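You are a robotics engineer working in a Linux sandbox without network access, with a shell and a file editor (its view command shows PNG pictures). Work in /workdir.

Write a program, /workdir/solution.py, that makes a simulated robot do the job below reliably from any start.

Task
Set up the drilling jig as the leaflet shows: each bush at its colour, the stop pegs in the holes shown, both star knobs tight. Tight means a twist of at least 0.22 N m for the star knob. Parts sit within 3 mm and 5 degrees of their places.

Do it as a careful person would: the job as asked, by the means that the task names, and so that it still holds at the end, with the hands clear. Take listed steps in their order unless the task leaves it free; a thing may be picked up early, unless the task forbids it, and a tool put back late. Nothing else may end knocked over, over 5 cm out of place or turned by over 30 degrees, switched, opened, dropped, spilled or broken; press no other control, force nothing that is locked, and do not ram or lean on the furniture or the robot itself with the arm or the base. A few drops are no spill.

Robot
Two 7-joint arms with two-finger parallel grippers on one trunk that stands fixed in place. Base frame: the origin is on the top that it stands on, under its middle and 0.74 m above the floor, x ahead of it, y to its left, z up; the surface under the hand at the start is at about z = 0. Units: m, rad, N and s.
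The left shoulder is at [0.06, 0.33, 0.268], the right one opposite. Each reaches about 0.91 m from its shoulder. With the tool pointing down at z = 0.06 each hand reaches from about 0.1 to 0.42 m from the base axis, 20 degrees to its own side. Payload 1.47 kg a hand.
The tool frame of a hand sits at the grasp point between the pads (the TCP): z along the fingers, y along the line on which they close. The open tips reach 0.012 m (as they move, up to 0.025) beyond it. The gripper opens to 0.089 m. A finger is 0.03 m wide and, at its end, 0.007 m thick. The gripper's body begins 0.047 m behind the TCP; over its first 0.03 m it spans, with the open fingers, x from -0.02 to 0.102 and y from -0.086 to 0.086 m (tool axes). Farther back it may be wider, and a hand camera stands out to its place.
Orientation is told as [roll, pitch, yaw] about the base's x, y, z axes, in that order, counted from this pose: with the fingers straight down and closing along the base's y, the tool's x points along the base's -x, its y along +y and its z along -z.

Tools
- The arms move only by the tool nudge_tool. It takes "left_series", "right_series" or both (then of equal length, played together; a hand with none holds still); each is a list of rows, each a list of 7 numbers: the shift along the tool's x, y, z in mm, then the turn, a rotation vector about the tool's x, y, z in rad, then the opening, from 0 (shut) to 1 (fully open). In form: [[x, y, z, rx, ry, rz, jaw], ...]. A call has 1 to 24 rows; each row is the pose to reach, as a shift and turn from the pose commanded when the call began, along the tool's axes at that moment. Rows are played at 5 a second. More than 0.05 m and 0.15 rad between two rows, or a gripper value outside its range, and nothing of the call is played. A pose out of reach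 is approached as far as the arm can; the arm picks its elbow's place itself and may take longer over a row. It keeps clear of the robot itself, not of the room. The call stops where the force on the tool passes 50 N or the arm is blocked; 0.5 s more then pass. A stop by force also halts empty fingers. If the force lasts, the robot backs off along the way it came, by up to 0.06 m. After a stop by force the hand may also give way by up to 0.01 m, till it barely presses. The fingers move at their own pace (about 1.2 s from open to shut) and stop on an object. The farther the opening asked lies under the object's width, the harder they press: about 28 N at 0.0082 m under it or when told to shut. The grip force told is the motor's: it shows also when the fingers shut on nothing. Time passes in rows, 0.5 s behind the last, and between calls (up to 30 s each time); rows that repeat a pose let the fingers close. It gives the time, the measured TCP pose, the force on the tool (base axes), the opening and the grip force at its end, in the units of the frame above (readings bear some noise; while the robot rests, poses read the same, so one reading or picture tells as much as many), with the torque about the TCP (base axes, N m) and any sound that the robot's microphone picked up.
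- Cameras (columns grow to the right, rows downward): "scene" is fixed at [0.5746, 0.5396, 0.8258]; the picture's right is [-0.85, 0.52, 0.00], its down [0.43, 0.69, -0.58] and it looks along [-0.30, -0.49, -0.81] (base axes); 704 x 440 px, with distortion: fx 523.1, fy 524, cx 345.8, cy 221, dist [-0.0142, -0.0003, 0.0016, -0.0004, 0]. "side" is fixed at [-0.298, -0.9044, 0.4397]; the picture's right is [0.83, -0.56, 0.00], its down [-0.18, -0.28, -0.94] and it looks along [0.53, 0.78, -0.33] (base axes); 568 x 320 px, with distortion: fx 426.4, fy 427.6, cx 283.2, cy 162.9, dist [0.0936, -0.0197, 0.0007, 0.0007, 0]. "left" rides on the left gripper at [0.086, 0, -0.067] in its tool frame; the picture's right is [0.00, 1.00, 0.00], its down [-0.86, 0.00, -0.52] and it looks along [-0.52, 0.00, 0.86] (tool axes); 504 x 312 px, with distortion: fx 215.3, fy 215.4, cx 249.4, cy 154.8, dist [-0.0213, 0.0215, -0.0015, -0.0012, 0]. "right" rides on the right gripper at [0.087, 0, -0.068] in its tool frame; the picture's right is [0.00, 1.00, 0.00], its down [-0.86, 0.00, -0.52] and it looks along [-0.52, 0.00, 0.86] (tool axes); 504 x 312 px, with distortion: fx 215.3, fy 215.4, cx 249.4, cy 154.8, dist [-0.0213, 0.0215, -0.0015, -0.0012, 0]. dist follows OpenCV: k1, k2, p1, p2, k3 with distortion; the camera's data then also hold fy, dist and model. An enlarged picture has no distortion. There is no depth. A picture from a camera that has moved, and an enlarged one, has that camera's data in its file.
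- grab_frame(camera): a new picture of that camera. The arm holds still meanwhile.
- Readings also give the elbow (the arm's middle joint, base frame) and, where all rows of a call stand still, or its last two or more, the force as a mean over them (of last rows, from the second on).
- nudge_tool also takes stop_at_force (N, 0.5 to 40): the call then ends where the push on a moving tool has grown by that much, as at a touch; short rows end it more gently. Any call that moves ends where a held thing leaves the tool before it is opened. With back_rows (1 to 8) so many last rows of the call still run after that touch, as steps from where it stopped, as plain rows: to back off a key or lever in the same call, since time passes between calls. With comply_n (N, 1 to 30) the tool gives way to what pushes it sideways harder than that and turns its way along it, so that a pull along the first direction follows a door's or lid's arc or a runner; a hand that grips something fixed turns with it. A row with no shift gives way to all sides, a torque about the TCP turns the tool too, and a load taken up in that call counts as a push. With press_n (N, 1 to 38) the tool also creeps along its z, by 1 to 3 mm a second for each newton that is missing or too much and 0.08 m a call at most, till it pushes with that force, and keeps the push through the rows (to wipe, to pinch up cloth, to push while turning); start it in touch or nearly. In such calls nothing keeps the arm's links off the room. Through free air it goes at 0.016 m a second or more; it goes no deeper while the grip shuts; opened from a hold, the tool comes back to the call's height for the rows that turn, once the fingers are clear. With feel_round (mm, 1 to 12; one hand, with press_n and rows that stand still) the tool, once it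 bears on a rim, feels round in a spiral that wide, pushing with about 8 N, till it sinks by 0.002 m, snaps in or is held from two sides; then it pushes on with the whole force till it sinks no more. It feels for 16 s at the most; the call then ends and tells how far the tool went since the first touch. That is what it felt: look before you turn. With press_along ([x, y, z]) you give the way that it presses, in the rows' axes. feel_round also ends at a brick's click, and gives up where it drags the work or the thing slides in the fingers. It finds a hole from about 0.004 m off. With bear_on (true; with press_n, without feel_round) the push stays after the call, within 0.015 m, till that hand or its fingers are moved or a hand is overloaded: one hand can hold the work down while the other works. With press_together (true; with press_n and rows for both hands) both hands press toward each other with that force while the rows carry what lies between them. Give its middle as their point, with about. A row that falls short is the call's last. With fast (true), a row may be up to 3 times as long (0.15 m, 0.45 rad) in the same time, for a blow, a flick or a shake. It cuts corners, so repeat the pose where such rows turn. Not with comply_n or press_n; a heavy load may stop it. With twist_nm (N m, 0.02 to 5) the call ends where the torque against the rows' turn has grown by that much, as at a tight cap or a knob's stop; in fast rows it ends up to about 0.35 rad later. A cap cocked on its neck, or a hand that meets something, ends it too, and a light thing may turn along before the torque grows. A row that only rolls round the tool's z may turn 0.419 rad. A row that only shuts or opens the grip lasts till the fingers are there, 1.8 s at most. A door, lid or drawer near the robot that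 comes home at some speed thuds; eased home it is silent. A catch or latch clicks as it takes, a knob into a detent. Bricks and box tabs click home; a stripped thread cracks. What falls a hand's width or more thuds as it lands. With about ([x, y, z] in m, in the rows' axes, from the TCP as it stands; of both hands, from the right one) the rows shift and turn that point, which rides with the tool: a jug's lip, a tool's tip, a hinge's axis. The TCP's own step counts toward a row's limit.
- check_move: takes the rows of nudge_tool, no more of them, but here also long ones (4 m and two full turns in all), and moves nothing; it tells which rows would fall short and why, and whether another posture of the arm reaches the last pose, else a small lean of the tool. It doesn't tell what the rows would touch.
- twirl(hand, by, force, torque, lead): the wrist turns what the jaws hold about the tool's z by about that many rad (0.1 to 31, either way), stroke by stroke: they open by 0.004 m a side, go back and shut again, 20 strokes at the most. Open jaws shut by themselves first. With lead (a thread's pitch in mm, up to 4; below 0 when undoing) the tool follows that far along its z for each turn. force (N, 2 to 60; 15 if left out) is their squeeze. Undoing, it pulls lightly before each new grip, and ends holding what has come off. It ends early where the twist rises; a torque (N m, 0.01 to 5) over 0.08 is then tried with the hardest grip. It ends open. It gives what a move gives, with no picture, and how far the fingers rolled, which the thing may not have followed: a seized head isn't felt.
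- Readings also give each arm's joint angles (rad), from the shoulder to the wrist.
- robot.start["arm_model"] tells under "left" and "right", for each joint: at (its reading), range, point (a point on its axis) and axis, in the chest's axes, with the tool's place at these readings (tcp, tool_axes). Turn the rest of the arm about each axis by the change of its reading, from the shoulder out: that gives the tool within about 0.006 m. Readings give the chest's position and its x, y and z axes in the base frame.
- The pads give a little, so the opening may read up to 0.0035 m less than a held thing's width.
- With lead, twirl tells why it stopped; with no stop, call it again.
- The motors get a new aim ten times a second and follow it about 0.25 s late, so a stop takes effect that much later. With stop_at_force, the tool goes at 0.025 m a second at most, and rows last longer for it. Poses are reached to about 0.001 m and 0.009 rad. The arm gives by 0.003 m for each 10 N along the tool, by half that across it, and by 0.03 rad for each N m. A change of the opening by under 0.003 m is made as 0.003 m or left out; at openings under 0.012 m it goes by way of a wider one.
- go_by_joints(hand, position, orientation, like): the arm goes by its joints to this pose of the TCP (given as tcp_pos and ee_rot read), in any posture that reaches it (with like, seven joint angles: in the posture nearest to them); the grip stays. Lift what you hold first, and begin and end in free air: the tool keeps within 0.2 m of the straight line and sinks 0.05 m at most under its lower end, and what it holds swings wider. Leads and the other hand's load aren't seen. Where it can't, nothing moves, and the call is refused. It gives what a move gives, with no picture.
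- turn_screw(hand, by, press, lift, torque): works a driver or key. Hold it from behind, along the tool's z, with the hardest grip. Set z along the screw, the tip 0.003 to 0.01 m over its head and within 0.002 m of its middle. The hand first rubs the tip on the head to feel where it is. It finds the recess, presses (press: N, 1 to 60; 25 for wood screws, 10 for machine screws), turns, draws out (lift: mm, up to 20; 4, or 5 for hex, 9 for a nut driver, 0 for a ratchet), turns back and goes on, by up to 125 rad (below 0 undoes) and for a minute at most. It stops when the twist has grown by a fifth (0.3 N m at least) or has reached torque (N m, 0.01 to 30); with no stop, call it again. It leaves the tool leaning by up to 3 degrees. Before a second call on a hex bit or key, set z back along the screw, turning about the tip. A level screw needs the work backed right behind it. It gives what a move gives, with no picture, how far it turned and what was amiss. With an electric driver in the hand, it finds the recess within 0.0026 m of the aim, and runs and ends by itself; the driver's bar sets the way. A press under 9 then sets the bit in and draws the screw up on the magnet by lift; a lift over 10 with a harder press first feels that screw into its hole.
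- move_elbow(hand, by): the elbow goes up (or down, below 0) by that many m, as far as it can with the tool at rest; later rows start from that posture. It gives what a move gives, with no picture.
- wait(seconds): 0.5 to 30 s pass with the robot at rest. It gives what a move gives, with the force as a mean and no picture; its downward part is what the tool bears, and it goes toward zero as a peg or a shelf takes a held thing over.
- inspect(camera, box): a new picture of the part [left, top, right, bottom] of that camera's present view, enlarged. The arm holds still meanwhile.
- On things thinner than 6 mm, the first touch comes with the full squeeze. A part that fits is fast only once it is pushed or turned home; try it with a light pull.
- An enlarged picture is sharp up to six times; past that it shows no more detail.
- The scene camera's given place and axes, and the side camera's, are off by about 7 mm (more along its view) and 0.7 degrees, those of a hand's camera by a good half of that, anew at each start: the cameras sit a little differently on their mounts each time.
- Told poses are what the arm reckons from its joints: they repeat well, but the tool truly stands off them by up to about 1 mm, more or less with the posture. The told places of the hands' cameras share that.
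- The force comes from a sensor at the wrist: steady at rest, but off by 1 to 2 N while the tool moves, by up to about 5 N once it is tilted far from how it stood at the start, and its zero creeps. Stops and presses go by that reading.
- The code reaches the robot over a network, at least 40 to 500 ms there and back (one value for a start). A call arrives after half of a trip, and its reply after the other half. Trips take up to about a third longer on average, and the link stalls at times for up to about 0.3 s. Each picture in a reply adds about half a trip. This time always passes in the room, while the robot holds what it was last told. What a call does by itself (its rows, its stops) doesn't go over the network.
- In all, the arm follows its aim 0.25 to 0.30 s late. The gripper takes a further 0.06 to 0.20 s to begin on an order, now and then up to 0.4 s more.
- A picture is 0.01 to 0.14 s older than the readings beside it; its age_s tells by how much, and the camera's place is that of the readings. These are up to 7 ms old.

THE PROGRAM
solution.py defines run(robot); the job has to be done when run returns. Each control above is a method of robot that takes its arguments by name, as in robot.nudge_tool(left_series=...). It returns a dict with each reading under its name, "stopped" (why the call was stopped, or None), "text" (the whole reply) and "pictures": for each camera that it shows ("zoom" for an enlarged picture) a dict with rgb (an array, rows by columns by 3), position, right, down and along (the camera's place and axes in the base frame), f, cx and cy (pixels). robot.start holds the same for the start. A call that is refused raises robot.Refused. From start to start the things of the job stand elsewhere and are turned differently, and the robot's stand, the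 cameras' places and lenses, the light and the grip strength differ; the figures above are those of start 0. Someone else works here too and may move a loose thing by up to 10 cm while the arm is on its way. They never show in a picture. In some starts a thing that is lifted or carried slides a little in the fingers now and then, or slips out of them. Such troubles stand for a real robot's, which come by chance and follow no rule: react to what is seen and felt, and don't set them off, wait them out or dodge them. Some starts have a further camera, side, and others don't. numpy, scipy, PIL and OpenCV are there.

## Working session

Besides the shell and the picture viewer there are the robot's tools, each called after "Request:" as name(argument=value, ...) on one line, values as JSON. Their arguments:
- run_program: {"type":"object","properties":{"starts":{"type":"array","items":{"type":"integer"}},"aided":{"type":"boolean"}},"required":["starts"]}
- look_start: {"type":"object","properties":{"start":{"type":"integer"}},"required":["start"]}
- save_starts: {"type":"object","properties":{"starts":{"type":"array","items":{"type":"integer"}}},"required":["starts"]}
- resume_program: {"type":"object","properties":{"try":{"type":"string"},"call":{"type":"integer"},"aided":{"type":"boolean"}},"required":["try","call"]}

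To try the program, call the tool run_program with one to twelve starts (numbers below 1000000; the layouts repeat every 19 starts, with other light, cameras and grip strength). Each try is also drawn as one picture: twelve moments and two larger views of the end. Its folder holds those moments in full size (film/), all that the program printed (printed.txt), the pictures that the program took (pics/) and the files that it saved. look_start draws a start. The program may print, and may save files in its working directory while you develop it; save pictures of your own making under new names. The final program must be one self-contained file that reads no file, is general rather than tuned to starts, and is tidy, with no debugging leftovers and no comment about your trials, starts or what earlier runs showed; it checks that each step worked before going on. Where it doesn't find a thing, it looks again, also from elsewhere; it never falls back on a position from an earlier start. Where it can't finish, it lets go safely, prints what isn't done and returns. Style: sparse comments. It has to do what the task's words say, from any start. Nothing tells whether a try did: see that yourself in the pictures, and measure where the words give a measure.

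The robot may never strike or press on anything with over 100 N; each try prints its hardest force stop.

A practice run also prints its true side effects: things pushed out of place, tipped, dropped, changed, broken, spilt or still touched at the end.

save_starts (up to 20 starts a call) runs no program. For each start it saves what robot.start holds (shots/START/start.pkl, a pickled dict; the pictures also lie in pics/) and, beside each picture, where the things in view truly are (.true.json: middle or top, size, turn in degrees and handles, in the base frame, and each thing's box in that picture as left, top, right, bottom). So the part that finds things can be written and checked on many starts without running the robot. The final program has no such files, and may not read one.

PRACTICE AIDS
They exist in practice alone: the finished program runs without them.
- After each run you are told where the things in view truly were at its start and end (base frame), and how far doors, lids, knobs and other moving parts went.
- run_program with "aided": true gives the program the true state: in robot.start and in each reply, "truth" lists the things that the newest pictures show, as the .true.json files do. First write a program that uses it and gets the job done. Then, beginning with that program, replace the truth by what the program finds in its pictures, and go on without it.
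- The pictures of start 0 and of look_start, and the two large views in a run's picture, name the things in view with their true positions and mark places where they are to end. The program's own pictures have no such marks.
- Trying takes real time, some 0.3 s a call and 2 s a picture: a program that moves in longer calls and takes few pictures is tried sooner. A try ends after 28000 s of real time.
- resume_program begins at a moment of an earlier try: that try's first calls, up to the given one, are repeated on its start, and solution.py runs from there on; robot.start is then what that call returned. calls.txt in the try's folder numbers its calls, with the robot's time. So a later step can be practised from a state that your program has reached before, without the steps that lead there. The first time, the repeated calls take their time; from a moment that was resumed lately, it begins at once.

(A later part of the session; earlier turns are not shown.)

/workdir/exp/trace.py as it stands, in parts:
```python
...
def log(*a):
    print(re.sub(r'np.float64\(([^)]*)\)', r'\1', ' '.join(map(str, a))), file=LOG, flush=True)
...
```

Request:
run_program(starts=[163,165,167,168,169,152,155,158], aided=true)

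```text
start 163: the program ran to its end; ended at 1436 s after 1152 calls; force stops 0; side effects: none; picture: runs/022_start163/film.png
truly, at the start (base frame, m): pinned fence middle [0.196, -0.267, 0.019], turned 136.0 degrees; red drill bush middle [0.582, -0.347, 0.013], turned -73.0 degrees; yellow drill bush middle [0.461, -0.161, 0.013], turned 34.0 degrees; green drill bush middle [0.398, -0.375, 0.022], turned -90.0 degrees; blue drill bush middle [0.398, -0.295, 0.022], turned -90.0 degrees; guide bar middle [0.448, 0.261, 0.027], turned -73.0 degrees; riser block middle [0.146, 0.205, 0.015], turned 99.0 degrees; wide washer middle [0.328, 0.337, 0.023], turned -107.0 degrees; brass stop peg middle [0.607, -0.405, 0.016], turned -13.0 degrees; riser block middle [0.241, 0.002, 0.015], turned 3.0 degrees; wide washer middle [0.314, 0.291, 0.023], turned -107.0 degrees; brass stop peg middle [0.553, -0.446, 0.016], turned 147.0 degrees; star knob middle [0.224, -0.169, 0.013], turned 18.0 degrees; star knob middle [0.329, -0.362, 0.013], turned -148.0 degrees; leaflet middle [0.597, -0.102, 0.133], turned -91.0 degrees; bush holder middle [0.422, -0.355, 0.011], turned -90.0 degrees
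truly, at the end (base frame, m): pinned fence middle [0.387, -0.05, 0.024], turned -90.0 degrees; red drill bush middle [0.199, -0.083, 0.013], turned -61.0 degrees; yellow drill bush middle [0.365, -0.032, 0.062], turned 19.0 degrees; green drill bush middle [0.365, -0.068, 0.062], turned 0.0 degrees; blue drill bush middle [0.365, -0.104, 0.062], turned -180.0 degrees; guide bar middle [0.365, -0.05, 0.055], turned -90.0 degrees; riser block middle [0.365, -0.15, 0.033], turned 90.0 degrees; wide washer middle [0.365, -0.15, 0.063], turned -158.0 degrees; brass stop peg middle [0.313, 0.03, 0.02], turned -98.0 degrees; riser block middle [0.365, 0.05, 0.033], turned 0.0 degrees; wide washer middle [0.365, 0.05, 0.063], turned -137.0 degrees; brass stop peg middle [0.313, -0.09, 0.02], turned 155.0 degrees; star knob middle [0.365, 0.05, 0.084], turned 14.0 degrees; star knob middle [0.365, -0.15, 0.084], turned -106.0 degrees
Trying again: dropped for practice.
Trying again: dropped for practice.
Trying again: no grip on the riser block can be reached.
Trying again: no grip on the riser block can be reached.
Trying again: dropped for practice.
Trying again: dropped for practice.
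Trying again: the red bush could not be lifted.
Trying again: the red bush could not be lifted.
Trying again: there is no place to set the red bush down.
Trying again: there is no place to set the red bush down.
Trying again: dropped for practice.
Trying again: dropped for practice.
The jig is set up.

start 165: the program ran to its end; ended at 703 s after 435 calls; force stops 0; side effects: none; picture: runs/022_start165/film.png
truly, at the start (base frame, m): pinned fence middle [0.56, -0.102, 0.019], turned 119.0 degrees; red drill bush middle [0.413, -0.146, 0.022], turned -90.0 degrees; yellow drill bush middle [0.281, -0.062, 0.013], turned 176.0 degrees; green drill bush middle [0.413, -0.186, 0.022], turned -90.0 degrees; blue drill bush middle [0.27, -0.117, 0.013], turned 150.0 degrees; guide bar middle [0.385, 0.496, 0.027], turned -79.0 degrees; riser block middle [0.582, 0.48, 0.015], turned -155.0 degrees; wide washer middle [0.169, 0.431, 0.023], turned -72.0 degrees; brass stop peg middle [0.362, -0.237, 0.016], turned 61.0 degrees; riser block middle [0.456, 0.191, 0.015], turned -119.0 degrees; wide washer middle [0.184, 0.385, 0.023], turned -72.0 degrees; brass stop peg middle [0.341, -0.284, 0.016], turned 132.0 degrees; star knob middle [0.074, -0.048, 0.013], turned 176.0 degrees; star knob middle [0.162, -0.196, 0.013], turned 87.0 degrees; leaflet middle [0.62, 0.206, 0.133], turned -87.0 degrees; bush holder middle [0.437, -0.166, 0.011], turned -90.0 degrees
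truly, at the end (base frame, m): pinned fence middle [0.387, 0.15, 0.024], turned 90.0 degrees; red drill bush middle [0.413, -0.146, 0.022], turned -90.0 degrees; yellow drill bush middle [0.281, -0.062, 0.013], turned 176.0 degrees; green drill bush middle [0.413, -0.186, 0.022], turned -90.0 degrees; blue drill bush middle [0.27, -0.117, 0.013], turned 150.0 degrees; guide bar middle [0.385, 0.496, 0.027], turned -79.0 degrees; riser block middle [0.454, 0.077, 0.018], turned -36.0 degrees; brass stop peg middle [0.362, -0.237, 0.016], turned 61.0 degrees; riser block middle [0.364, 0.251, 0.033], turned -90.0 degrees; wide washer middle [0.184, 0.385, 0.023], turned -72.0 degrees; brass stop peg middle [0.341, -0.284, 0.016], turned 132.0 degrees; star knob middle [0.074, -0.048, 0.013], turned 176.0 degrees; star knob middle [0.162, -0.196, 0.013], turned 87.0 degrees
Trying again: dropped for practice.
Trying again: dropped for practice.
Stopped: the riser block could not be put in its place.
Not done: riser block, guide bar, washer, washer, star knob, star knob, red bush, yellow bush, green bush, blue bush, stop peg, stop peg

start 167: the program ran to its end; ended at 1725 s after 1278 calls; force stops 1, the hardest at 56 N; side effects: none; picture: runs/022_start167/film.png
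truly, at the start (base frame, m): pinned fence middle [0.192, -0.277, 0.019], turned 133.0 degrees; red drill bush middle [0.347, -0.309, 0.013], turned -178.0 degrees; yellow drill bush middle [0.464, -0.175, 0.013], turned 141.0 degrees; green drill bush middle [0.398, -0.397, 0.022], turned -90.0 degrees; blue drill bush middle [0.49, -0.1, 0.013], turned -145.0 degrees; guide bar middle [0.374, 0.199, 0.027], turned -82.0 degrees; riser block middle [0.454, 0.06, 0.015], turned -55.0 degrees; wide washer middle [0.294, 0.302, 0.023], turned -92.0 degrees; brass stop peg middle [0.267, -0.437, 0.016], turned -155.0 degrees; riser block middle [0.119, 0.221, 0.015], turned -124.0 degrees; wide washer middle [0.292, 0.254, 0.023], turned -92.0 degrees; brass stop peg middle [0.234, -0.49, 0.016], turned 143.0 degrees; star knob middle [0.217, -0.107, 0.013], turned 98.0 degrees; star knob middle [0.292, -0.312, 0.013], turned 135.0 degrees; leaflet middle [0.624, -0.067, 0.133], turned -89.0 degrees; bush holder middle [0.422, -0.378, 0.011], turned -90.0 degrees
truly, at the end (base frame, m): pinned fence middle [0.387, -0.05, 0.024], turned -90.0 degrees; red drill bush middle [0.365, 0.004, 0.062], turned -102.0 degrees; yellow drill bush middle [0.365, -0.032, 0.062], turned -175.0 degrees; green drill bush middle [0.365, -0.068, 0.062], turned 0.0 degrees; blue drill bush middle [0.365, -0.104, 0.062], turned 82.0 degrees; guide bar middle [0.365, -0.05, 0.055], turned -90.0 degrees; riser block middle [0.365, 0.051, 0.033], turned 180.0 degrees; wide washer middle [0.365, -0.15, 0.063], turned -61.0 degrees; brass stop peg middle [0.313, 0.03, 0.02], turned 45.0 degrees; riser block middle [0.365, -0.15, 0.033], turned 180.0 degrees; wide washer middle [0.364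, 0.05, 0.063], turned -112.0 degrees; brass stop peg middle [0.313, -0.09, 0.02], turned 139.0 degrees; star knob middle [0.365, -0.15, 0.084], turned 134.0 degrees; star knob middle [0.365, 0.05, 0.084], turned -166.0 degrees
Trying again: dropped for practice.
Trying again: the fence met something over its seat.
Trying again: the fence met something over its seat.
Trying again: dropped for practice.
Trying again: the riser block is no longer where it was.
Trying again: dropped for practice.
Trying again: the left arm cannot get out of the way.
Trying again: dropped for practice.
Trying again: dropped for practice.
Trying again: the washer did not find its way in.
Trying again: the left arm was stopped on its way: stopped in row 2 (left hand): the force on the tool passed its limit at 56 N (the readings are from after the stop); the commanded pose is now the measured one.
Trying again: dropped for practice.
Trying again: the star knob is no longer where it was.
Trying again: dropped for practice.
Trying again: dropped for practice.
Trying again: dropped for practice.
The jig is set up.

start 168: the program ran to its end; ended at 1679 s after 1178 calls; force stops 1, the hardest at 69 N; side effects: none; picture: runs/022_start168/film.png
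truly, at the start (base frame, m): pinned fence middle [0.155, -0.158, 0.019], turned 28.0 degrees; red drill bush middle [0.409, -0.044, 0.022], turned -88.0 degrees; yellow drill bush middle [0.361, 0.027, 0.01], turned 83.0 degrees; green drill bush middle [0.41, -0.084, 0.022], turned -89.0 degrees; blue drill bush middle [0.478, 0.182, 0.013], turned -115.0 degrees; guide bar middle [0.377, 0.503, 0.027], turned -91.0 degrees; riser block middle [0.194, 0.301, 0.015], turned -45.0 degrees; wide washer middle [0.259, 0.511, 0.023], turned -79.0 degrees; brass stop peg middle [0.411, -0.124, 0.024], turned -89.0 degrees; riser block middle [0.213, 0.395, 0.015], turned -145.0 degrees; wide washer middle [0.268, 0.464, 0.023], turned -79.0 degrees; brass stop peg middle [0.345, -0.052, 0.016], turned 102.0 degrees; star knob middle [0.221, 0.176, 0.013], turned 138.0 degrees; star knob middle [0.151, -0.037, 0.013], turned -125.0 degrees; bush holder middle [0.434, -0.063, 0.011], turned -89.0 degrees; leaflet middle [0.616, 0.189, 0.133], turned -93.0 degrees
truly, at the end (base frame, m): pinned fence middle [0.387, 0.25, 0.024], turned -90.0 degrees; red drill bush middle [0.403, 0.087, 0.011], turned -4.0 degrees; yellow drill bush middle [0.365, 0.268, 0.062], turned -149.0 degrees; green drill bush middle [0.365, 0.232, 0.062], turned -120.0 degrees; blue drill bush middle [0.365, 0.196, 0.062], turned -129.0 degrees; guide bar middle [0.365, 0.25, 0.055], turned -90.0 degrees; riser block middle [0.365, 0.35, 0.033], turned 82.0 degrees; wide washer middle [0.365, 0.15, 0.063], turned -97.0 degrees; brass stop peg middle [0.313, 0.21, 0.02], turned -74.0 degrees; riser block middle [0.365, 0.15, 0.033], turned -90.0 degrees; wide washer middle [0.144, 0.258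, 0.011], turned 8.0 degrees; brass stop peg middle [0.313, 0.33, 0.02], turned -114.0 degrees; star knob middle [0.314, 0.287, 0.032], turned -143.0 degrees; star knob middle [0.365, 0.15, 0.084], turned -166.0 degrees
Trying again: dropped for practice.
Trying again: dropped for practice.
Trying again: dropped for practice.
Trying again: the washer could not be lifted.
Trying again: the fingers missed the washer.
Trying again: the washer did not find its way in.
Trying again: dropped for practice.
Trying again: the star knob could not be lifted.
Trying again: no grip on the star knob can be reached.
Trying again: no grip on the star knob can be reached.
Trying again: there is no place to set the star knob down.
Trying again: there is no place to set the star knob down.
Trying again: there is no place to set the star knob down.
Trying again: the left arm was stopped on its way: stopped (left hand): the held thing left the tool; the commanded pose is now the measured one.
Trying again: the red bush is no longer where it was.
Trying again: dropped for practice.
The jig is set up.

start 169: the program ran to its end; ended at 2518 s after 1346 calls; force stops 0; side effects: none; picture: runs/022_start169/film.png
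truly, at the start (base frame, m): pinned fence middle [0.484, -0.055, 0.009], turned 96.0 degrees; red drill bush middle [0.352, -0.15, 0.013], turned -176.0 degrees; yellow drill bush middle [0.242, 0.019, 0.013], turned 31.0 degrees; green drill bush middle [0.398, -0.175, 0.022], turned -90.0 degrees; blue drill bush middle [0.317, -0.01, 0.013], turned -159.0 degrees; guide bar middle [0.417, 0.405, 0.027], turned -64.0 degrees; riser block middle [0.462, 0.171, 0.015], turned 176.0 degrees; brass stop peg middle [0.246, -0.244, 0.016], turned -39.0 degrees; riser block middle [0.146, 0.16, 0.015], turned 131.0 degrees; wide washer middle [0.219, 0.491, 0.023], turned -59.0 degrees; brass stop peg middle [0.335, -0.249, 0.016], turned 129.0 degrees; star knob middle [0.145, 0.067, 0.013], turned 106.0 degrees; star knob middle [0.174, -0.161, 0.013], turned -15.0 degrees; bush holder middle [0.422, -0.155, 0.011], turned -90.0 degrees; bar rest middle [0.417, 0.405, 0.01], turned -64.0 degrees; leaflet middle [0.609, 0.101, 0.133], turned -91.0 degrees
truly, at the end (base frame, m): pinned fence middle [0.485, -0.055, 0.009], turned 94.0 degrees; red drill bush middle [0.365, 0.204, 0.062], turned 109.0 degrees; yellow drill bush middle [0.365, 0.168, 0.062], turned 10.0 degrees; green drill bush middle [0.365, 0.132, 0.062], turned -45.0 degrees; blue drill bush middle [0.365, 0.096, 0.064], turned -147.0 degrees; guide bar middle [0.364, 0.15, 0.055], turned -90.0 degrees; riser block middle [0.365, 0.25, 0.033], turned -90.0 degrees; wide washer middle [0.35, 0.083, 0.063], turned -68.0 degrees; brass stop peg middle [0.313, 0.23, 0.02], turned -120.0 degrees; riser block middle [0.365, 0.05, 0.033], turned -90.0 degrees; wide washer middle [0.364, 0.25, 0.063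], turned -150.0 degrees; brass stop peg middle [0.313, 0.11, 0.02], turned 97.0 degrees; star knob middle [0.365, 0.25, 0.084], turned 93.0 degrees; star knob middle [0.365, 0.05, 0.084], turned -106.0 degrees
Trying again: no grip on the fence can be reached.
Trying again: the fingers met something on their way to the fence.
Trying again: no grip on the fence can be reached.
Trying again: no grip on the fence can be reached.
Trying again: no grip on the fence can be reached.
Trying again: no grip on the fence can be reached.
Trying again: no grip on the fence can be reached.
Trying again: no grip on the fence can be reached.
Trying again: no grip on the fence can be reached.
Trying again: dropped for practice.
Trying again: dropped for practice.
Trying again: dropped for practice.
Trying again: dropped for practice.
Trying again: dropped for practice.
The jig is set up.

start 152: the program ran to its end; ended at 620 s after 405 calls; force stops 0; side effects: none; picture: runs/022_start152/film.png
truly, at the start (base frame, m): pinned fence middle [0.355, -0.446, 0.019], turned 177.0 degrees; red drill bush middle [0.357, -0.27, 0.022], turned -88.0 degrees; yellow drill bush middle [0.416, -0.09, 0.013], turned -71.0 degrees; green drill bush middle [0.359, -0.31, 0.022], turned -88.0 degrees; blue drill bush middle [0.255, -0.223, 0.013], turned -108.0 degrees; guide bar middle [0.394, 0.267, 0.027], turned -100.0 degrees; riser block middle [0.079, 0.208, 0.015], turned -76.0 degrees; wide washer middle [0.187, 0.376, 0.023], turned -106.0 degrees; brass stop peg middle [0.203, -0.428, 0.016], turned 141.0 degrees; riser block middle [0.127, -0.021, 0.015], turned 115.0 degrees; wide washer middle [0.173, 0.329, 0.023], turned -106.0 degrees; brass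 stop peg middle [0.278, -0.365, 0.016], turned 126.0 degrees; star knob middle [0.103, -0.228, 0.013], turned -45.0 degrees; star knob middle [0.223, -0.308, 0.013], turned 132.0 degrees; leaflet middle [0.564, -0.032, 0.133], turned -93.0 degrees; bush holder middle [0.382, -0.289, 0.011], turned -88.0 degrees
truly, at the end (base frame, m): pinned fence middle [0.337, 0.0, 0.024], turned -90.0 degrees; red drill bush middle [0.357, -0.27, 0.022], turned -88.0 degrees; yellow drill bush middle [0.416, -0.09, 0.013], turned -71.0 degrees; green drill bush middle [0.359, -0.31, 0.022], turned -88.0 degrees; blue drill bush middle [0.255, -0.223, 0.013], turned -108.0 degrees; guide bar middle [0.394, 0.267, 0.027], turned -100.0 degrees; riser block middle [0.196, 0.039, 0.018], turned 104.0 degrees; wide washer middle [0.187, 0.376, 0.023], turned -106.0 degrees; brass stop peg middle [0.203, -0.428, 0.016], turned 141.0 degrees; riser block middle [0.315, 0.1, 0.033], turned 0.0 degrees; wide washer middle [0.173, 0.329, 0.023], turned -106.0 degrees; brass stop peg middle [0.278, -0.365, 0.016], turned 126.0 degrees; star knob middle [0.103, -0.228, 0.013], turned -45.0 degrees; star knob middle [0.223, -0.308, 0.013], turned 132.0 degrees
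Trying again: dropped for practice.
Trying again: dropped for practice.
Stopped: the riser block could not be put in its place.
Not done: riser block, guide bar, washer, washer, star knob, star knob, red bush, yellow bush, green bush, blue bush, stop peg, stop peg

start 155: the program ran to its end; ended at 2609 s after 1716 calls; force stops 0; side effects: none; picture: runs/022_start155/film.png
truly, at the start (base frame, m): pinned fence middle [0.59, -0.402, 0.019], turned -165.0 degrees; red drill bush middle [0.398, -0.235, 0.022], turned -90.0 degrees; yellow drill bush middle [0.344, -0.164, 0.013], turned 113.0 degrees; green drill bush middle [0.361, -0.33, 0.013], turned -176.0 degrees; blue drill bush middle [0.405, -0.103, 0.013], turned 126.0 degrees; guide bar middle [0.397, 0.351, 0.027], turned -95.0 degrees; riser block middle [0.542, 0.306, 0.015], turned 152.0 degrees; wide washer middle [0.278, 0.337, 0.023], turned -51.0 degrees; brass stop peg middle [0.294, -0.315, 0.016], turned 148.0 degrees; riser block middle [0.192, 0.161, 0.015], turned -80.0 degrees; wide washer middle [0.308, 0.3, 0.023], turned -51.0 degrees; brass stop peg middle [0.325, -0.241, 0.016], turned -41.0 degrees; star knob middle [0.204, -0.02, 0.013], turned 121.0 degrees; star knob middle [0.199, -0.155, 0.013], turned 156.0 degrees; leaflet middle [0.611, -0.007, 0.133], turned -93.0 degrees; bush holder middle [0.422, -0.255, 0.011], turned -90.0 degrees
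truly, at the end (base frame, m): pinned fence middle [0.387, 0.05, 0.024], turned 90.0 degrees; red drill bush middle [0.364, 0.104, 0.062], turned -30.0 degrees; yellow drill bush middle [0.365, 0.068, 0.062], turned 174.0 degrees; green drill bush middle [0.365, 0.032, 0.062], turned -144.0 degrees; blue drill bush middle [0.365, -0.004, 0.062], turned 81.0 degrees; guide bar middle [0.365, 0.05, 0.055], turned -90.0 degrees; riser block middle [0.365, -0.05, 0.033], turned 90.0 degrees; wide washer middle [0.301, 0.328, 0.013], turned -165.0 degrees; brass stop peg middle [0.313, 0.01, 0.02], turned 178.0 degrees; riser block middle [0.364, 0.15, 0.033], turned -90.0 degrees; wide washer middle [0.365, 0.15, 0.063], turned -136.0 degrees; brass stop peg middle [0.313, 0.13, 0.02], turned 141.0 degrees; star knob middle [0.365, 0.15, 0.084], turned 134.0 degrees; star knob middle [0.183, -0.229, 0.015], turned -12.0 degrees
Trying again: dropped for practice.
Trying again: dropped for practice.
Trying again: dropped for practice.
Trying again: the fingers missed the washer.
Trying again: the washer has left the fingers.
Trying again: the washer is no longer where it was.
Trying again: the washer did not find its way in.
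Trying again: dropped for practice.
Trying again: dropped for practice.
Trying again: dropped for practice.
The jig is set up.

start 158: the program ran to its end; ended at 1995 s after 1275 calls; force stops 0; side effects: none; picture: runs/022_start158/film.png
truly, at the start (base frame, m): pinned fence middle [0.155, -0.16, 0.019], turned -55.0 degrees; red drill bush middle [0.357, -0.119, 0.013], turned -171.0 degrees; yellow drill bush middle [0.218, 0.016, 0.013], turned 79.0 degrees; green drill bush middle [0.332, -0.035, 0.013], turned 127.0 degrees; blue drill bush middle [0.425, -0.004, 0.013], turned -55.0 degrees; guide bar middle [0.404, 0.463, 0.027], turned -94.0 degrees; riser block middle [0.485, 0.412, 0.015], turned 79.0 degrees; wide washer middle [0.19, 0.49, 0.023], turned -118.0 degrees; brass stop peg middle [0.349, -0.203, 0.016], turned 139.0 degrees; riser block middle [0.189, 0.219, 0.015], turned -85.0 degrees; wide washer middle [0.168, 0.447, 0.023], turned -118.0 degrees; brass stop peg middle [0.35, -0.266, 0.016], turned -69.0 degrees; star knob middle [0.14, -0.023, 0.013], turned -167.0 degrees; star knob middle [0.278, -0.175, 0.013], turned 176.0 degrees; leaflet middle [0.614, 0.125, 0.133], turned -87.0 degrees; bush holder middle [0.422, -0.155, 0.011], turned -90.0 degrees
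truly, at the end (base frame, m): pinned fence middle [0.387, 0.15, 0.024], turned 90.0 degrees; red drill bush middle [0.365, 0.204, 0.062], turned -92.0 degrees; yellow drill bush middle [0.365, 0.168, 0.062], turned -101.0 degrees; green drill bush middle [0.365, 0.132, 0.062], turned 108.0 degrees; blue drill bush middle [0.365, 0.095, 0.062], turned -56.0 degrees; guide bar middle [0.365, 0.15, 0.055], turned -90.0 degrees; riser block middle [0.365, 0.05, 0.033], turned 0.0 degrees; wide washer middle [0.365, 0.25, 0.063], turned -88.0 degrees; brass stop peg middle [0.313, 0.23, 0.02], turned -15.0 degrees; riser block middle [0.366, 0.25, 0.033], turned 90.0 degrees; wide washer middle [0.219, 0.431, 0.001], turned 5.0 degrees; brass stop peg middle [0.333, -0.306, 0.011], turned -13.0 degrees; star knob middle [0.365, 0.25, 0.084], turned -166.0 degrees; star knob middle [0.365, 0.05, 0.084], turned 134.0 degrees
Trying again: dropped for practice.
Trying again: dropped for practice.
Trying again: dropped for practice.
Trying again: dropped for practice.
Trying again: the guide bar could not be lifted.
Trying again: dropped for practice.
Trying again: no grip on the washer can be reached.
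Trying again: no grip on the washer can be reached.
Trying again: no grip on the washer can be reached.
Trying again: no grip on the washer can be reached.
Trying again: no grip on the washer can be reached.
Trying again: no grip on the washer can be reached.
Trying again: no grip on the washer can be reached.
Trying again: no grip on the washer can be reached.
Trying again: no grip on the washer can be reached.
Trying again: no grip on the washer can be reached.
Trying again: no grip on the washer can be reached.
Trying again: no grip on the washer can be reached.
Trying again: no grip on the washer can be reached.
Trying again: dropped for practice.
Trying again: dropped for practice.
Trying again: the stop peg could not be lifted.
Trying again: dropped for practice.
Trying again: there is no place to set the stop peg down.
Trying again: there is no place to set the stop peg down.
Trying again: there is no place to set the stop peg down.
The jig is set up.
```

```bash
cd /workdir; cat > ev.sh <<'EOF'
#!/bin/bash
# ev.sh run : compact story of a run
awk '/^STOCK/{on=1} on' runs/$1/log.txt | grep -v '^   #\|tried\|^base\|^CMP\|^candidates\|^again\|^hold\|^held\|^marks' | sed 's/ x err.*//; s/ tool x.*//; s/ | .*//' | cut -c1-${2:-150}
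EOF
chmod +x ev.sh; for s in 165 152; do echo "=== $s"; ./ev.sh 022_start$s | awk '/STEP riser .*-100/{on=1} on' | head -60; done
```

```text
=== 165
STEP riser (10, -100, 18.0) 0
plans riser 13 0.60 l g0.23 lean0.00 gap50 r0.542 tw1.7
DROPPED riser from [403.713 129.09  174.064] [-0.441 -0.898 -0.   ]
TROUBLE dropped for practice
STEP riser (10, -100, 18.0) 1
FOUND riser 0.68 [450.902  81.704  18.   ] tilt 90 yaw 55
      truth [([451.0, 82.0, 18.0], 90), ([364.0, 251.0, 33.0], 0)]
plans riser 49 4.75 l g2.20 lean0.90 gap44 r0.465 tw-1.7
>> set down [ 0.218 -0.38   0.275]
STEP riser (10, -100, 18.0) 2
plans riser 49 4.75 l g2.20 lean0.90 gap44 r0.464 tw-1.7
>> set down [ 0.692 -0.251 -0.011]
STEP riser (10, -100, 18.0) 3
plans riser 47 4.74 l g2.20 lean0.90 gap44 r0.465 tw-1.7
>> set down [ 0.271 -0.42  -0.081]
STEP riser (10, -100, 18.0) 4
plans riser 50 4.73 l g2.20 lean0.90 gap44 r0.465 tw-1.7
>> set down [ 0.282 -0.224  0.054]
STEP riser (10, -100, 18.0) 5
plans riser 50 4.70 l g2.20 lean0.90 gap44 r0.466 tw-1.7
>> set down [ 0.495 -0.65   0.406]
STEP riser (10, -100, 18.0) 6
plans riser 53 4.66 l g2.20 lean0.90 gap44 r0.467 tw-1.7
>> set down [ 0.424 -0.354 -0.053]
STEP riser (10, -100, 18.0) 7
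plans riser 53 4.60 l g2.20 lean0.90 gap50 r0.468 tw-1.7
>> set down [ 0.626 -0.476  0.372]
STEP riser (10, -100, 18.0) 8
plans riser 53 4.59 l g2.20 lean0.90 gap50 r0.468 tw-1.7
>> set down [ 0.692 -0.488  0.378]
RESULT FAILED riser the riser block could not be put in its place
STOPPED the riser block could not be put in its place
real time 1018.4922988414764 cpu 132.51775763
=== 152
STEP riser (10, -100, 18.0) 0
plans riser 16 1.57 l g0.90 lean0.45 gap50 r0.129 tw0.1
DROPPED riser from [183.907  62.004 163.199] [ 0.628 -0.778 -0.   ]
TROUBLE dropped for practice
STEP riser (10, -100, 18.0) 1
FOUND riser 0.67 [203.588  35.574  18.   ] tilt 90 yaw 14
      truth [([204.0, 36.0, 18.0], 90), ([315.0, 100.0, 33.0], 180)]
plans riser 8 4.25 l g2.23 lean0.90 gap50 r0.328 tw-1.8
>> set down [ 0.187  0.183 -0.313]
STEP riser (10, -100, 18.0) 2
plans riser 8 4.21 l g2.03 lean0.90 gap50 r0.330 tw-1.8
>> set down [0.078 0.313 0.222]
STEP riser (10, -100, 18.0) 3
plans riser 8 4.20 l g2.03 lean0.90 gap50 r0.329 tw-1.8
>> set down [-0.176  0.504 -0.785]
STEP riser (10, -100, 18.0) 4
plans riser 8 4.19 l g2.03 lean0.90 gap50 r0.328 tw-1.8
>> set down [-0.285  0.63   0.047]
STEP riser (10, -100, 18.0) 5
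plans riser 8 4.20 l g2.03 lean0.90 gap50 r0.327 tw-1.8
>> set down [0.246 0.501 0.169]
STEP riser (10, -100, 18.0) 6
plans riser 8 4.23 l g2.03 lean0.90 gap50 r0.326 tw-1.8
>> set down [ 0.223  0.61  -0.761]
STEP riser (10, -100, 18.0) 7
plans riser 8 4.20 l g2.03 lean0.90 gap50 r0.325 tw-1.8
>> set down [-0.55   0.573 -0.923]
STEP riser (10, -100, 18.0) 8
plans riser 8 4.16 l g2.03 lean0.90 gap50 r0.324 tw-1.8
>> set down [-0.117  0.351  0.536]
RESULT FAILED riser the riser block could not be put in its place
STOPPED the riser block could not be put in its place
real time 899.0112082958221 cpu 117.570952512
```

```bash
cd /workdir; for s in 163 165 167 168 169 152 155 158; do echo "=== $s"; grep 'DROPPED\|RESULT\|^FOUND' <(awk '/^STOCK/{on=1} on' runs/022_start$s/log.txt) | awk '$1=="DROPPED"{printf "\n DROP %s:",$2; d=1} $1=="FOUND"&&d{for(i=1;i<=NF;i++) if($i=="tilt") printf " t%s",$(i+1)} $1=="RESULT"{ if(d||$2!="ok") printf " => %s %s",$2,$3; d=0}'; echo; done
```

```text
=== 163

 DROP riser: t0 => ok riser
 DROP riser: t0 t0 t0 => ok riser
 DROP bar: t0 => ok bar
 DROP red: t90 t90 t77 => FAILED red
 DROP blue: t90 => ok blue
 DROP peg: t90 => ok peg
=== 165

 DROP riser: t0 => ok riser
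 DROP riser: t90 => FAILED riser
=== 167

 DROP fence: t90 => ok fence
 DROP riser: t90 t0 => ok riser
 DROP riser: t90 => ok riser
 DROP bar: t0 => ok bar
 DROP washer: t0 => ok washer
 DROP knob: t0 => ok knob
 DROP blue: t180 => ok blue
 DROP peg: t180 => ok peg
 DROP peg: t0 => ok peg
=== 168

 DROP riser: t90 => ok riser
 DROP riser: t90 => ok riser
 DROP washer: t0 t0 t0 => ok washer
 DROP knob: t89 t55 t55 t55 => FAILED knob => FAILED red
 DROP peg: t90 => ok peg
=== 169
 => FAILED fence
 DROP riser: t0 => ok riser
 DROP washer: t0 t0 t0 t0 t0 t0 t0 t0 t0 => FAILED washer
 DROP knob: t90 => ok knob
 DROP knob: t55 => ok knob
 DROP peg: t180 => ok peg
=== 152

 DROP riser: t0 => ok riser
 DROP riser: t90 => FAILED riser
=== 155

 DROP fence: t90 => ok fence
 DROP riser: t90 => ok riser
 DROP washer: t0 t0 t0 => ok washer => FAILED washer
 DROP knob: t55 => ok knob
 DROP knob: t55 => FAILED knob
 DROP green: t93 => ok green
=== 158

 DROP fence: t90 => ok fence
 DROP riser: t90 => ok riser
 DROP riser: t0 => ok riser
 DROP bar: t0 t0 => ok bar
 DROP washer: t0 t0 t0 t0 t0 => ok washer => FAILED washer
 DROP red: t180 => ok red
 DROP yellow: t180 => ok yellow
 DROP peg: t89 t89 => FAILED peg
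```

```bash
cd /workdir; awk '/DROPPED red/{on=1} /RESULT/{if(on)exit} on' runs/022_start163/log.txt | grep -v 'tried\|wait' | sed 's/ q \[.*\] / /' | cut -c1-200 | head -120
```

```text
DROPPED red from [ 444.044 -130.577  169.41 ] [-0.507  0.862 -0.   ]
TROUBLE dropped for practice
STEP red (0, 54, 0.5) 1
   #550 r go_by_joints 1.8s t=751.1 0  p [351.1 -52.7 264.8] F [-0.1 -0.5 -0.6] gap 0.0 
   #551 r picture 110 glance.overview zoom 1.0
candidates red [(0.51, [470.0, -87.0, 12.0])]
   #552 r go_by_joints 1.7s t=753.2 0  p [471.2 -87.2 137.1] F [-1.  -0.2 -0.7] gap 0.0 
   #553 r picture 111 pursue.examine zoom 2.9
   #554 r go_by_joints 3.0s t=757.3 0  p [466.  -84.9 136. ] F [ 0.  -0.1 -0.8] gap 0.0 
   #555 r picture 112 confirmed.examine zoom 2.5
FOUND red 0.75 [466.052 -85.808  11.042] tilt 90 yaw -166
      truth [([460.0, -87.0, 11.0], 90)]
plans red 53 5.98 r g0.00 lean1.57 gap34 r0.467 tw1.3 | 6.00 l g0.00 lean1.57 gap36 r0.577 tw-2.1 | 6.04 r g0.00 lean1.57 gap34 r0.467 tw-1.8
   #557 r nudge_tool 1.0s t=763.8 3  p [460.  -87.7 101. ] F [-0.5 -0.6 -0.2] gap 0.0 
   #559 r nudge_tool 1.2s t=765.6 2  p [460.6 -87.7 101.1] F [-0.6 -0.2 -0.6] gap 54.0 
   #560 r picture 113 pick.look_again zoom 2.7
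again red 0.67 [0.653 0.722 0.262] 1.9
   #561 r nudge_tool 2.7s t=769.4 7 {'stop_at_force': 5} p [460.2 -87.   31.8] F [-0.6 -0.1 -0.4] gap 34.0 
   #562 r nudge_tool 2.1s t=770.8 2  p [460.1 -87.1  31.6] F [-0.5 -0.2 -0.2] gap 26.4 
   #563 r picture 114 pick.note_hold zoom 6.0
hold red 0.6 0.6 [ 0.338 -0.757 -0.003] [-0.572  0.13   1.174]
   #564 r nudge_tool 3.6s t=772.4 3 {'stop_at_force': 35} p [460.3 -87.6  53.2] F [-0.3  0.2 -1.4] gap 26.4 
   #565 r nudge_tool 3.7s t=774.2 2  p [460.6 -86.7  92.6] F [-0.2 -0.2 -1. ] gap 26.4 
   #567 r nudge_tool 2.6s t=775.5 2  p [460.2 -86.6 149.8] F [-0.1 -0.1 -0.9] gap 26.4 
   #568 r go_by_joints 4.5s t=777.2 0  p [193.4 -80.3 149.2] F [-0.4 -0.4 -0.6] gap 26.4 
   #569 r nudge_tool 2.4s t=778.2 2  p [194.1 -80.6  91.6] F [-0.2 -0.2 -0.7] gap 26.4 
   #571 r picture 115 set_down.has_slid zoom 4.3
held red 0.67 [ 0.331 -0.018 -0.343] [ 0.097  0.045 -0.024] across 0.01 along -0.48
   #572 r nudge_tool 6.4s t=781.2 6 {'stop_at_force': 4} p [193.7 -80.5  35.3] F [-0.4 -0.5 -0.7] gap 26.4 
   #573 r nudge_tool 3.4s t=783.1 9 {'stop_at_force': 2.5} p [194.1 -79.5  31.5] F [-0.2  0.1 -0.8] gap 26.4 stopped in row 7 (right hand): touch [line]
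>> set down [ 0.242  0.481 -0.162]
   #574 r nudge_tool 1.3s t=784.5 2  p [194.1 -79.5  31.5] F [-0.4 -0.1 -0.8] gap 33.2 
   #575 r nudge_tool 1.2s t=786.3 3 {'stop_at_force': 6} p [194.4 -80.2  61.7] F [ 0.   0.1 -0.4] gap 33.2 
   #576 r nudge_tool 0.6s t=787.1 1  p [195.1 -80.3 101.4] F [-0.4 -0.2 -0.2] gap 33.2 
   #577 r nudge_tool 1.0s t=788.6 2  p [195.2 -80.3 101.3] F [-0.6 -0.2 -0.2] gap 56.4 
STEP red (0, 54, 0.5) 2
plans red 15 3.63 r g0.12 lean1.57 gap30 r0.275 tw-1.1 | 3.64 l g0.12 lean1.57 gap30 r0.426 tw1.3 | 3.70 l g0.12 lean1.57 gap30 r0.426 tw-1.8
   #579 r nudge_tool 0.6s t=790.6 2  p [194.7 -81.4 149.9] F [-0.3 -0.3 -0.3] gap 56.4 
   #580 r go_by_joints 1.7s t=793.3 0  p [175.1 -79.8 149.8] F [-0.4 -0.3 -0.3] gap 56.4 
   #581 r nudge_tool 0.6s t=794.2 2  p [174.9 -79.9 100.1] F [-0.3  0.1  0. ] gap 56.4 
   #583 r nudge_tool 0.9s t=795.7 2  p [174.7 -80.4 100.4] F [-0.6 -0.2 -0.5] gap 50.4 
   #584 r picture 116 pick.look_again zoom 3.0
again red 0.69 [0.604 4.722 0.228] 0.6
STEP red (0, 54, 0.5) 3
plans red 16 3.64 r g0.12 lean1.57 gap30 r0.280 tw-1.1 | 3.65 l g0.12 lean1.57 gap30 r0.422 tw1.3 | 3.70 l g0.12 lean1.57 gap30 r0.422 tw-1.8
   #586 r nudge_tool 0.5s t=798.7 1  p [176.5 -75.7 100.5] F [-0.6 -0.2 -0.1] gap 50.4 
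   #588 r nudge_tool 0.6s t=799.7 2  p [176.7 -75.7 100.6] F [-0.5 -0.6 -0.4] gap 50.4 
   #589 r picture 117 pick.look_again zoom 3.0
again red 0.77 [-0.078 -0.098 -0.279] 0.8
   #590 r nudge_tool 2.7s t=803.5 8 {'stop_at_force': 5} p [175.1 -75.4  30.9] F [-0.2 -0.6  0. ] gap 30.0 
   #591 r nudge_tool 1.3s t=805.1 2  p [175.1 -75.5  30.9] F [-0.2 -0.8 -0.2] gap 16.0 
   #592 r picture 118 pick.note_hold zoom 4.0
hold red 0.71 0.72 [-0.269  0.173  0.003] [ 0.146  0.839 -0.092]
   #593 r nudge_tool 1.4s t=806.6 3 {'stop_at_force': 35} p [175.  -75.8  52.8] F [-0.8 -0.6 -0.5] gap 0.0 stopped in row 3 (right hand): the held thing left the tool [=meas]
TROUBLE the red bush could not be lifted
   #596 r nudge_tool 0.7s t=810.1 2  p [175.1 -75.6  52.7] F [-0.9 -0.4 -0.7] gap 0.0 
   #597 r nudge_tool 2.6s t=813.7 8 {'stop_at_force': 25} p [175.1 -75.6 128. ] F [-0.5 -0.9 -0.4] gap 0.0 
STEP red (0, 54, 0.5) 4
   #598 r go_by_joints 1.3s t=815.2 0  p [ 165.3 -103.6  263.4] F [-0.6 -0.1 -0.6] gap 0.0 
   #599 r picture 119 glance.overview zoom 1.0
candidates red [(0.52, [197.0, -75.0, 11.0])]
   #600 r go_by_joints 1.5s t=817.3 0  p [197.5 -74.5 135.7] F [-0.1 -0.5 -0.3] gap 0.0 
   #601 r picture 120 pursue.examine zoom 2.4
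   #602 r go_by_joints 2.8s t=821.4 0  p [196.8 -75.6 135.8] F [-0.2 -0.5 -0.1] gap 0.0 
   #603 r picture 121 confirmed.examine zoom 2.5
FOUND red 0.78 [197.073 -76.087  11.02 ] tilt 90 yaw -2
      truth [([190.0, -76.0, 11.0], 90)]
plans red 15 3.64 l g0.12 lean1.57 gap30 r0.421 tw1.3 | 3.69 l g0.12 lean1.57 gap30 r0.421 tw-1.8 | 3.72 r g0.12 lean1.57 gap30 r0.277 tw2.0
   #604 r go_by_joints 3.0s t=825.6 0  p [ 199.6 -330.3  559.9] F [-0.6 -0.2 -0.4] gap 0.0 
   #605 l go_by_joints 1.7s t=827.9 0  p [171.5 -76.6 219.5] F [0.8 0.6 0. ] gap 54.4 
   #606 l nudge_tool 0.8s t=829.1 3  p [172.  -76.3 101.7] F [ 1.1  1.  -0.4] gap 54.4 
   #608 l nudge_tool 0.8s t=830.3 2  p [171.9 -76.  101.3] F [0.7 0.9 0. ] gap 50.4 
   #609 l picture 122 pick.look_again zoom 2.9
again red 0.82 [-0.274 -0.294 -0.146] 0.4
   #610 l nudge_tool 2.7s t=834.1 8 {'stop_at_force': 5} p [172.  -76.8  31. ] F [ 0.8  1.  -0.1] gap 30.4 
   #611 l nudge_tool 1.8s t=835.7 2  p [171.9 -76.8  31. ] F [0.6 1.1 0.1] gap 15.6 
   #612 l picture 123 pick.note_hold zoom 3.7
hold red 0.7 0.71 [0.101 0.367 0.004] [ 0.135 -0.593 -0.826]
   #613 l nudge_tool 2.3s t=837.2 3 {'stop_at_force': 35} p [171.7 -76.5  53.5] F [ 0.7  0.7 -0.7] gap 15.6 
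   #614 l nudge_tool 1.6s t=838.5 3  p [171.7 -76.3  93.4] F [ 0.8  1.  -0.1] gap 0.0 stopped in row 3 (left hand): the held thing left the tool [=meas]
TROUBLE the red bush could not be lifted
   #616 l nudge_tool 0.7s t=840.8 2  p [171.7 -76.3  93.3] F [ 0.7  1.  -0.1] gap 0.0 
   #617 l nudge_tool 2.7s t=844.4 8 {'stop_at_force': 25} p [171.3 -76.  168.4] F [ 0.4  1.1 -0.1] gap 0.0 
STEP red (0, 54, 0.5) 5
   #619 l go_by_joints 2.1s t=848.2 0  p [199.6 329.7 560.1] F [ 0.8  0.6 -0.2] gap 0.0 
   #620 r go_by_joints 2.1s t=850.5 0  p [ 175.  -116.   263.1] F [-0.6 -0.2 -0.5] gap 0.0 
   #621 r picture 124 glance.overview zoom 1.0
candidates red [(0.53, [224.0, -81.0, 6.0])]
   #622 r go_by_joints 1.7s t=852.6 0  p [225.  -81.2 131.2] F [-0.1 -0.2  0. ] gap 0.0 
   #623 r picture 125 pursue.examine zoom 2.4
   #624 r go_by_joints 2.6s t=856.0 0  p [223.  -80.8 136.6] F [-0.5 -0.4 -0.5] gap 0.0 
   #625 r picture 126 confirmed.examine zoom 2.5
FOUND red 0.73 [223.239 -81.671  12.129] tilt 77 yaw 165
      truth [([230.0, -83.0, 11.0], 77)]
plans red 12 3.63 l g1.80 lean0.90 gap36 r0.438 tw0.9 | 3.64 r g1.80 lean0.90 gap36 r0.295 tw-1.3 | 3.87 r g2.03 lean0.90 gap36 r0.297 tw-1.3
   #626 r go_by_joints 3.0s t=860.0 0  p [ 199.5 -330.4  559.9] F [ 0.  -0.7 -0.5] gap 0.0 
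   #627 l go_by_joints 2.1s t=862.5 0  p [185.7 -71.7 339.9] F [ 1.1  0.5 -0.9] gap 0.0 
   #628 l nudge_tool 1.3s t=864.3 6  p [185.7 -72.   93.2] F [ 0.8  1.  -0.8] gap 0.0 
   #630 l nudge_tool 1.3s t=866.1 2  p [185.8 -71.5  93.9] F [ 0.7  1.  -0.3] gap 55.6 
   #631 l picture 127 pick.look_again zoom 2.8
again red 0.77 [-0.538 -0.205 -0.154] 1.4
   #632 l nudge_tool 2.6s t=869.8 7 {'stop_at_force': 5} p [215.2 -79.9  31.6] F [ 0.7  1.2 -0.3] gap 35.6 
   #633 l nudge_tool 1.5s t=871.4 2  p [215.1 -79.9  31.5] F [ 0.8  1.1 -0.2] gap 22.0 
   #634 l picture 128 pick.note_hold zoom 4.3
hold red 0.44 0.58 [-0.203  0.748  0.002] [ 0.207 -0.896 -0.248]
   #635 l nudge_tool 1.7s t=873.0 3 {'stop_at_force': 35} p [215.1 -79.4  53.2] F [ 0.9  1.2 -1.2] gap 22.0 
   #636 l nudge_tool 1.3s t=873.9 2  p [199.6 -75.4  89.5] F [ 0.6  1.1 -1. ] gap 22.0 
   #638 l nudge_tool 0.8s t=876.0 1  p [215.2 -79.7  91.6] F [ 0.3  1.  -1. ] gap 22.0 
   #640 l picture 129 set_down.has_slid zoom 3.0
held red 0.64 [ 0.042  0.017 -0.008] [ 0.009  0.453 -0.011] across 0.03 along -0.03
   #641 l nudge_tool 2.3s t=879.0 6 {'stop_at_force': 4} p [215.1 -79.5  36.1] F [ 0.6  0.9 -0.9] gap 22.0 
   #642 l nudge_tool 1.6s t=881.1 8 {'stop_at_force': 2.5} p [214.8 -79.7  31.4] F [ 0.7  0.6 -0.4] gap 22.0 stopped in row 8 (left hand): touch [line]
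>> set down [ 0.045 -0.259 -0.063]
   #643 l nudge_tool 0.8s t=882.3 2  p [214.9 -79.7  31.3] F [ 0.7  0.9 -0.5] gap 29.2 
   #644 l nudge_tool 0.9s t=884.1 3 {'stop_at_force': 6} p [202.4 -75.8  57.7] F [ 0.6  0.8 -0.2] gap 29.2 
   #645 l nudge_tool 0.6s t=884.9 1  p [186.  -70.5  94.8] F [ 0.8  0.7 -0.6] gap 29.2 
   #646 l nudge_tool 1.0s t=886.2 2  p [186.  -70.8  94.7] F [ 0.6  1.  -0.6] gap 52.0 
STEP red (0, 54, 0.5) 6
plans red 20 3.48 r g1.53 lean0.65 gap36 r0.295 tw-1.3 | 3.63 r g1.80 lean0.90 gap36 r0.294 tw-1.3 | 3.47 l g1.53 lean0.65 gap36 r0.439 tw0.9
   #648 l nudge_tool 0.9s t=888.4 3  p [186.2 -71.3 220.4] F [ 0.7  0.6 -0.4] gap 52.0 
```

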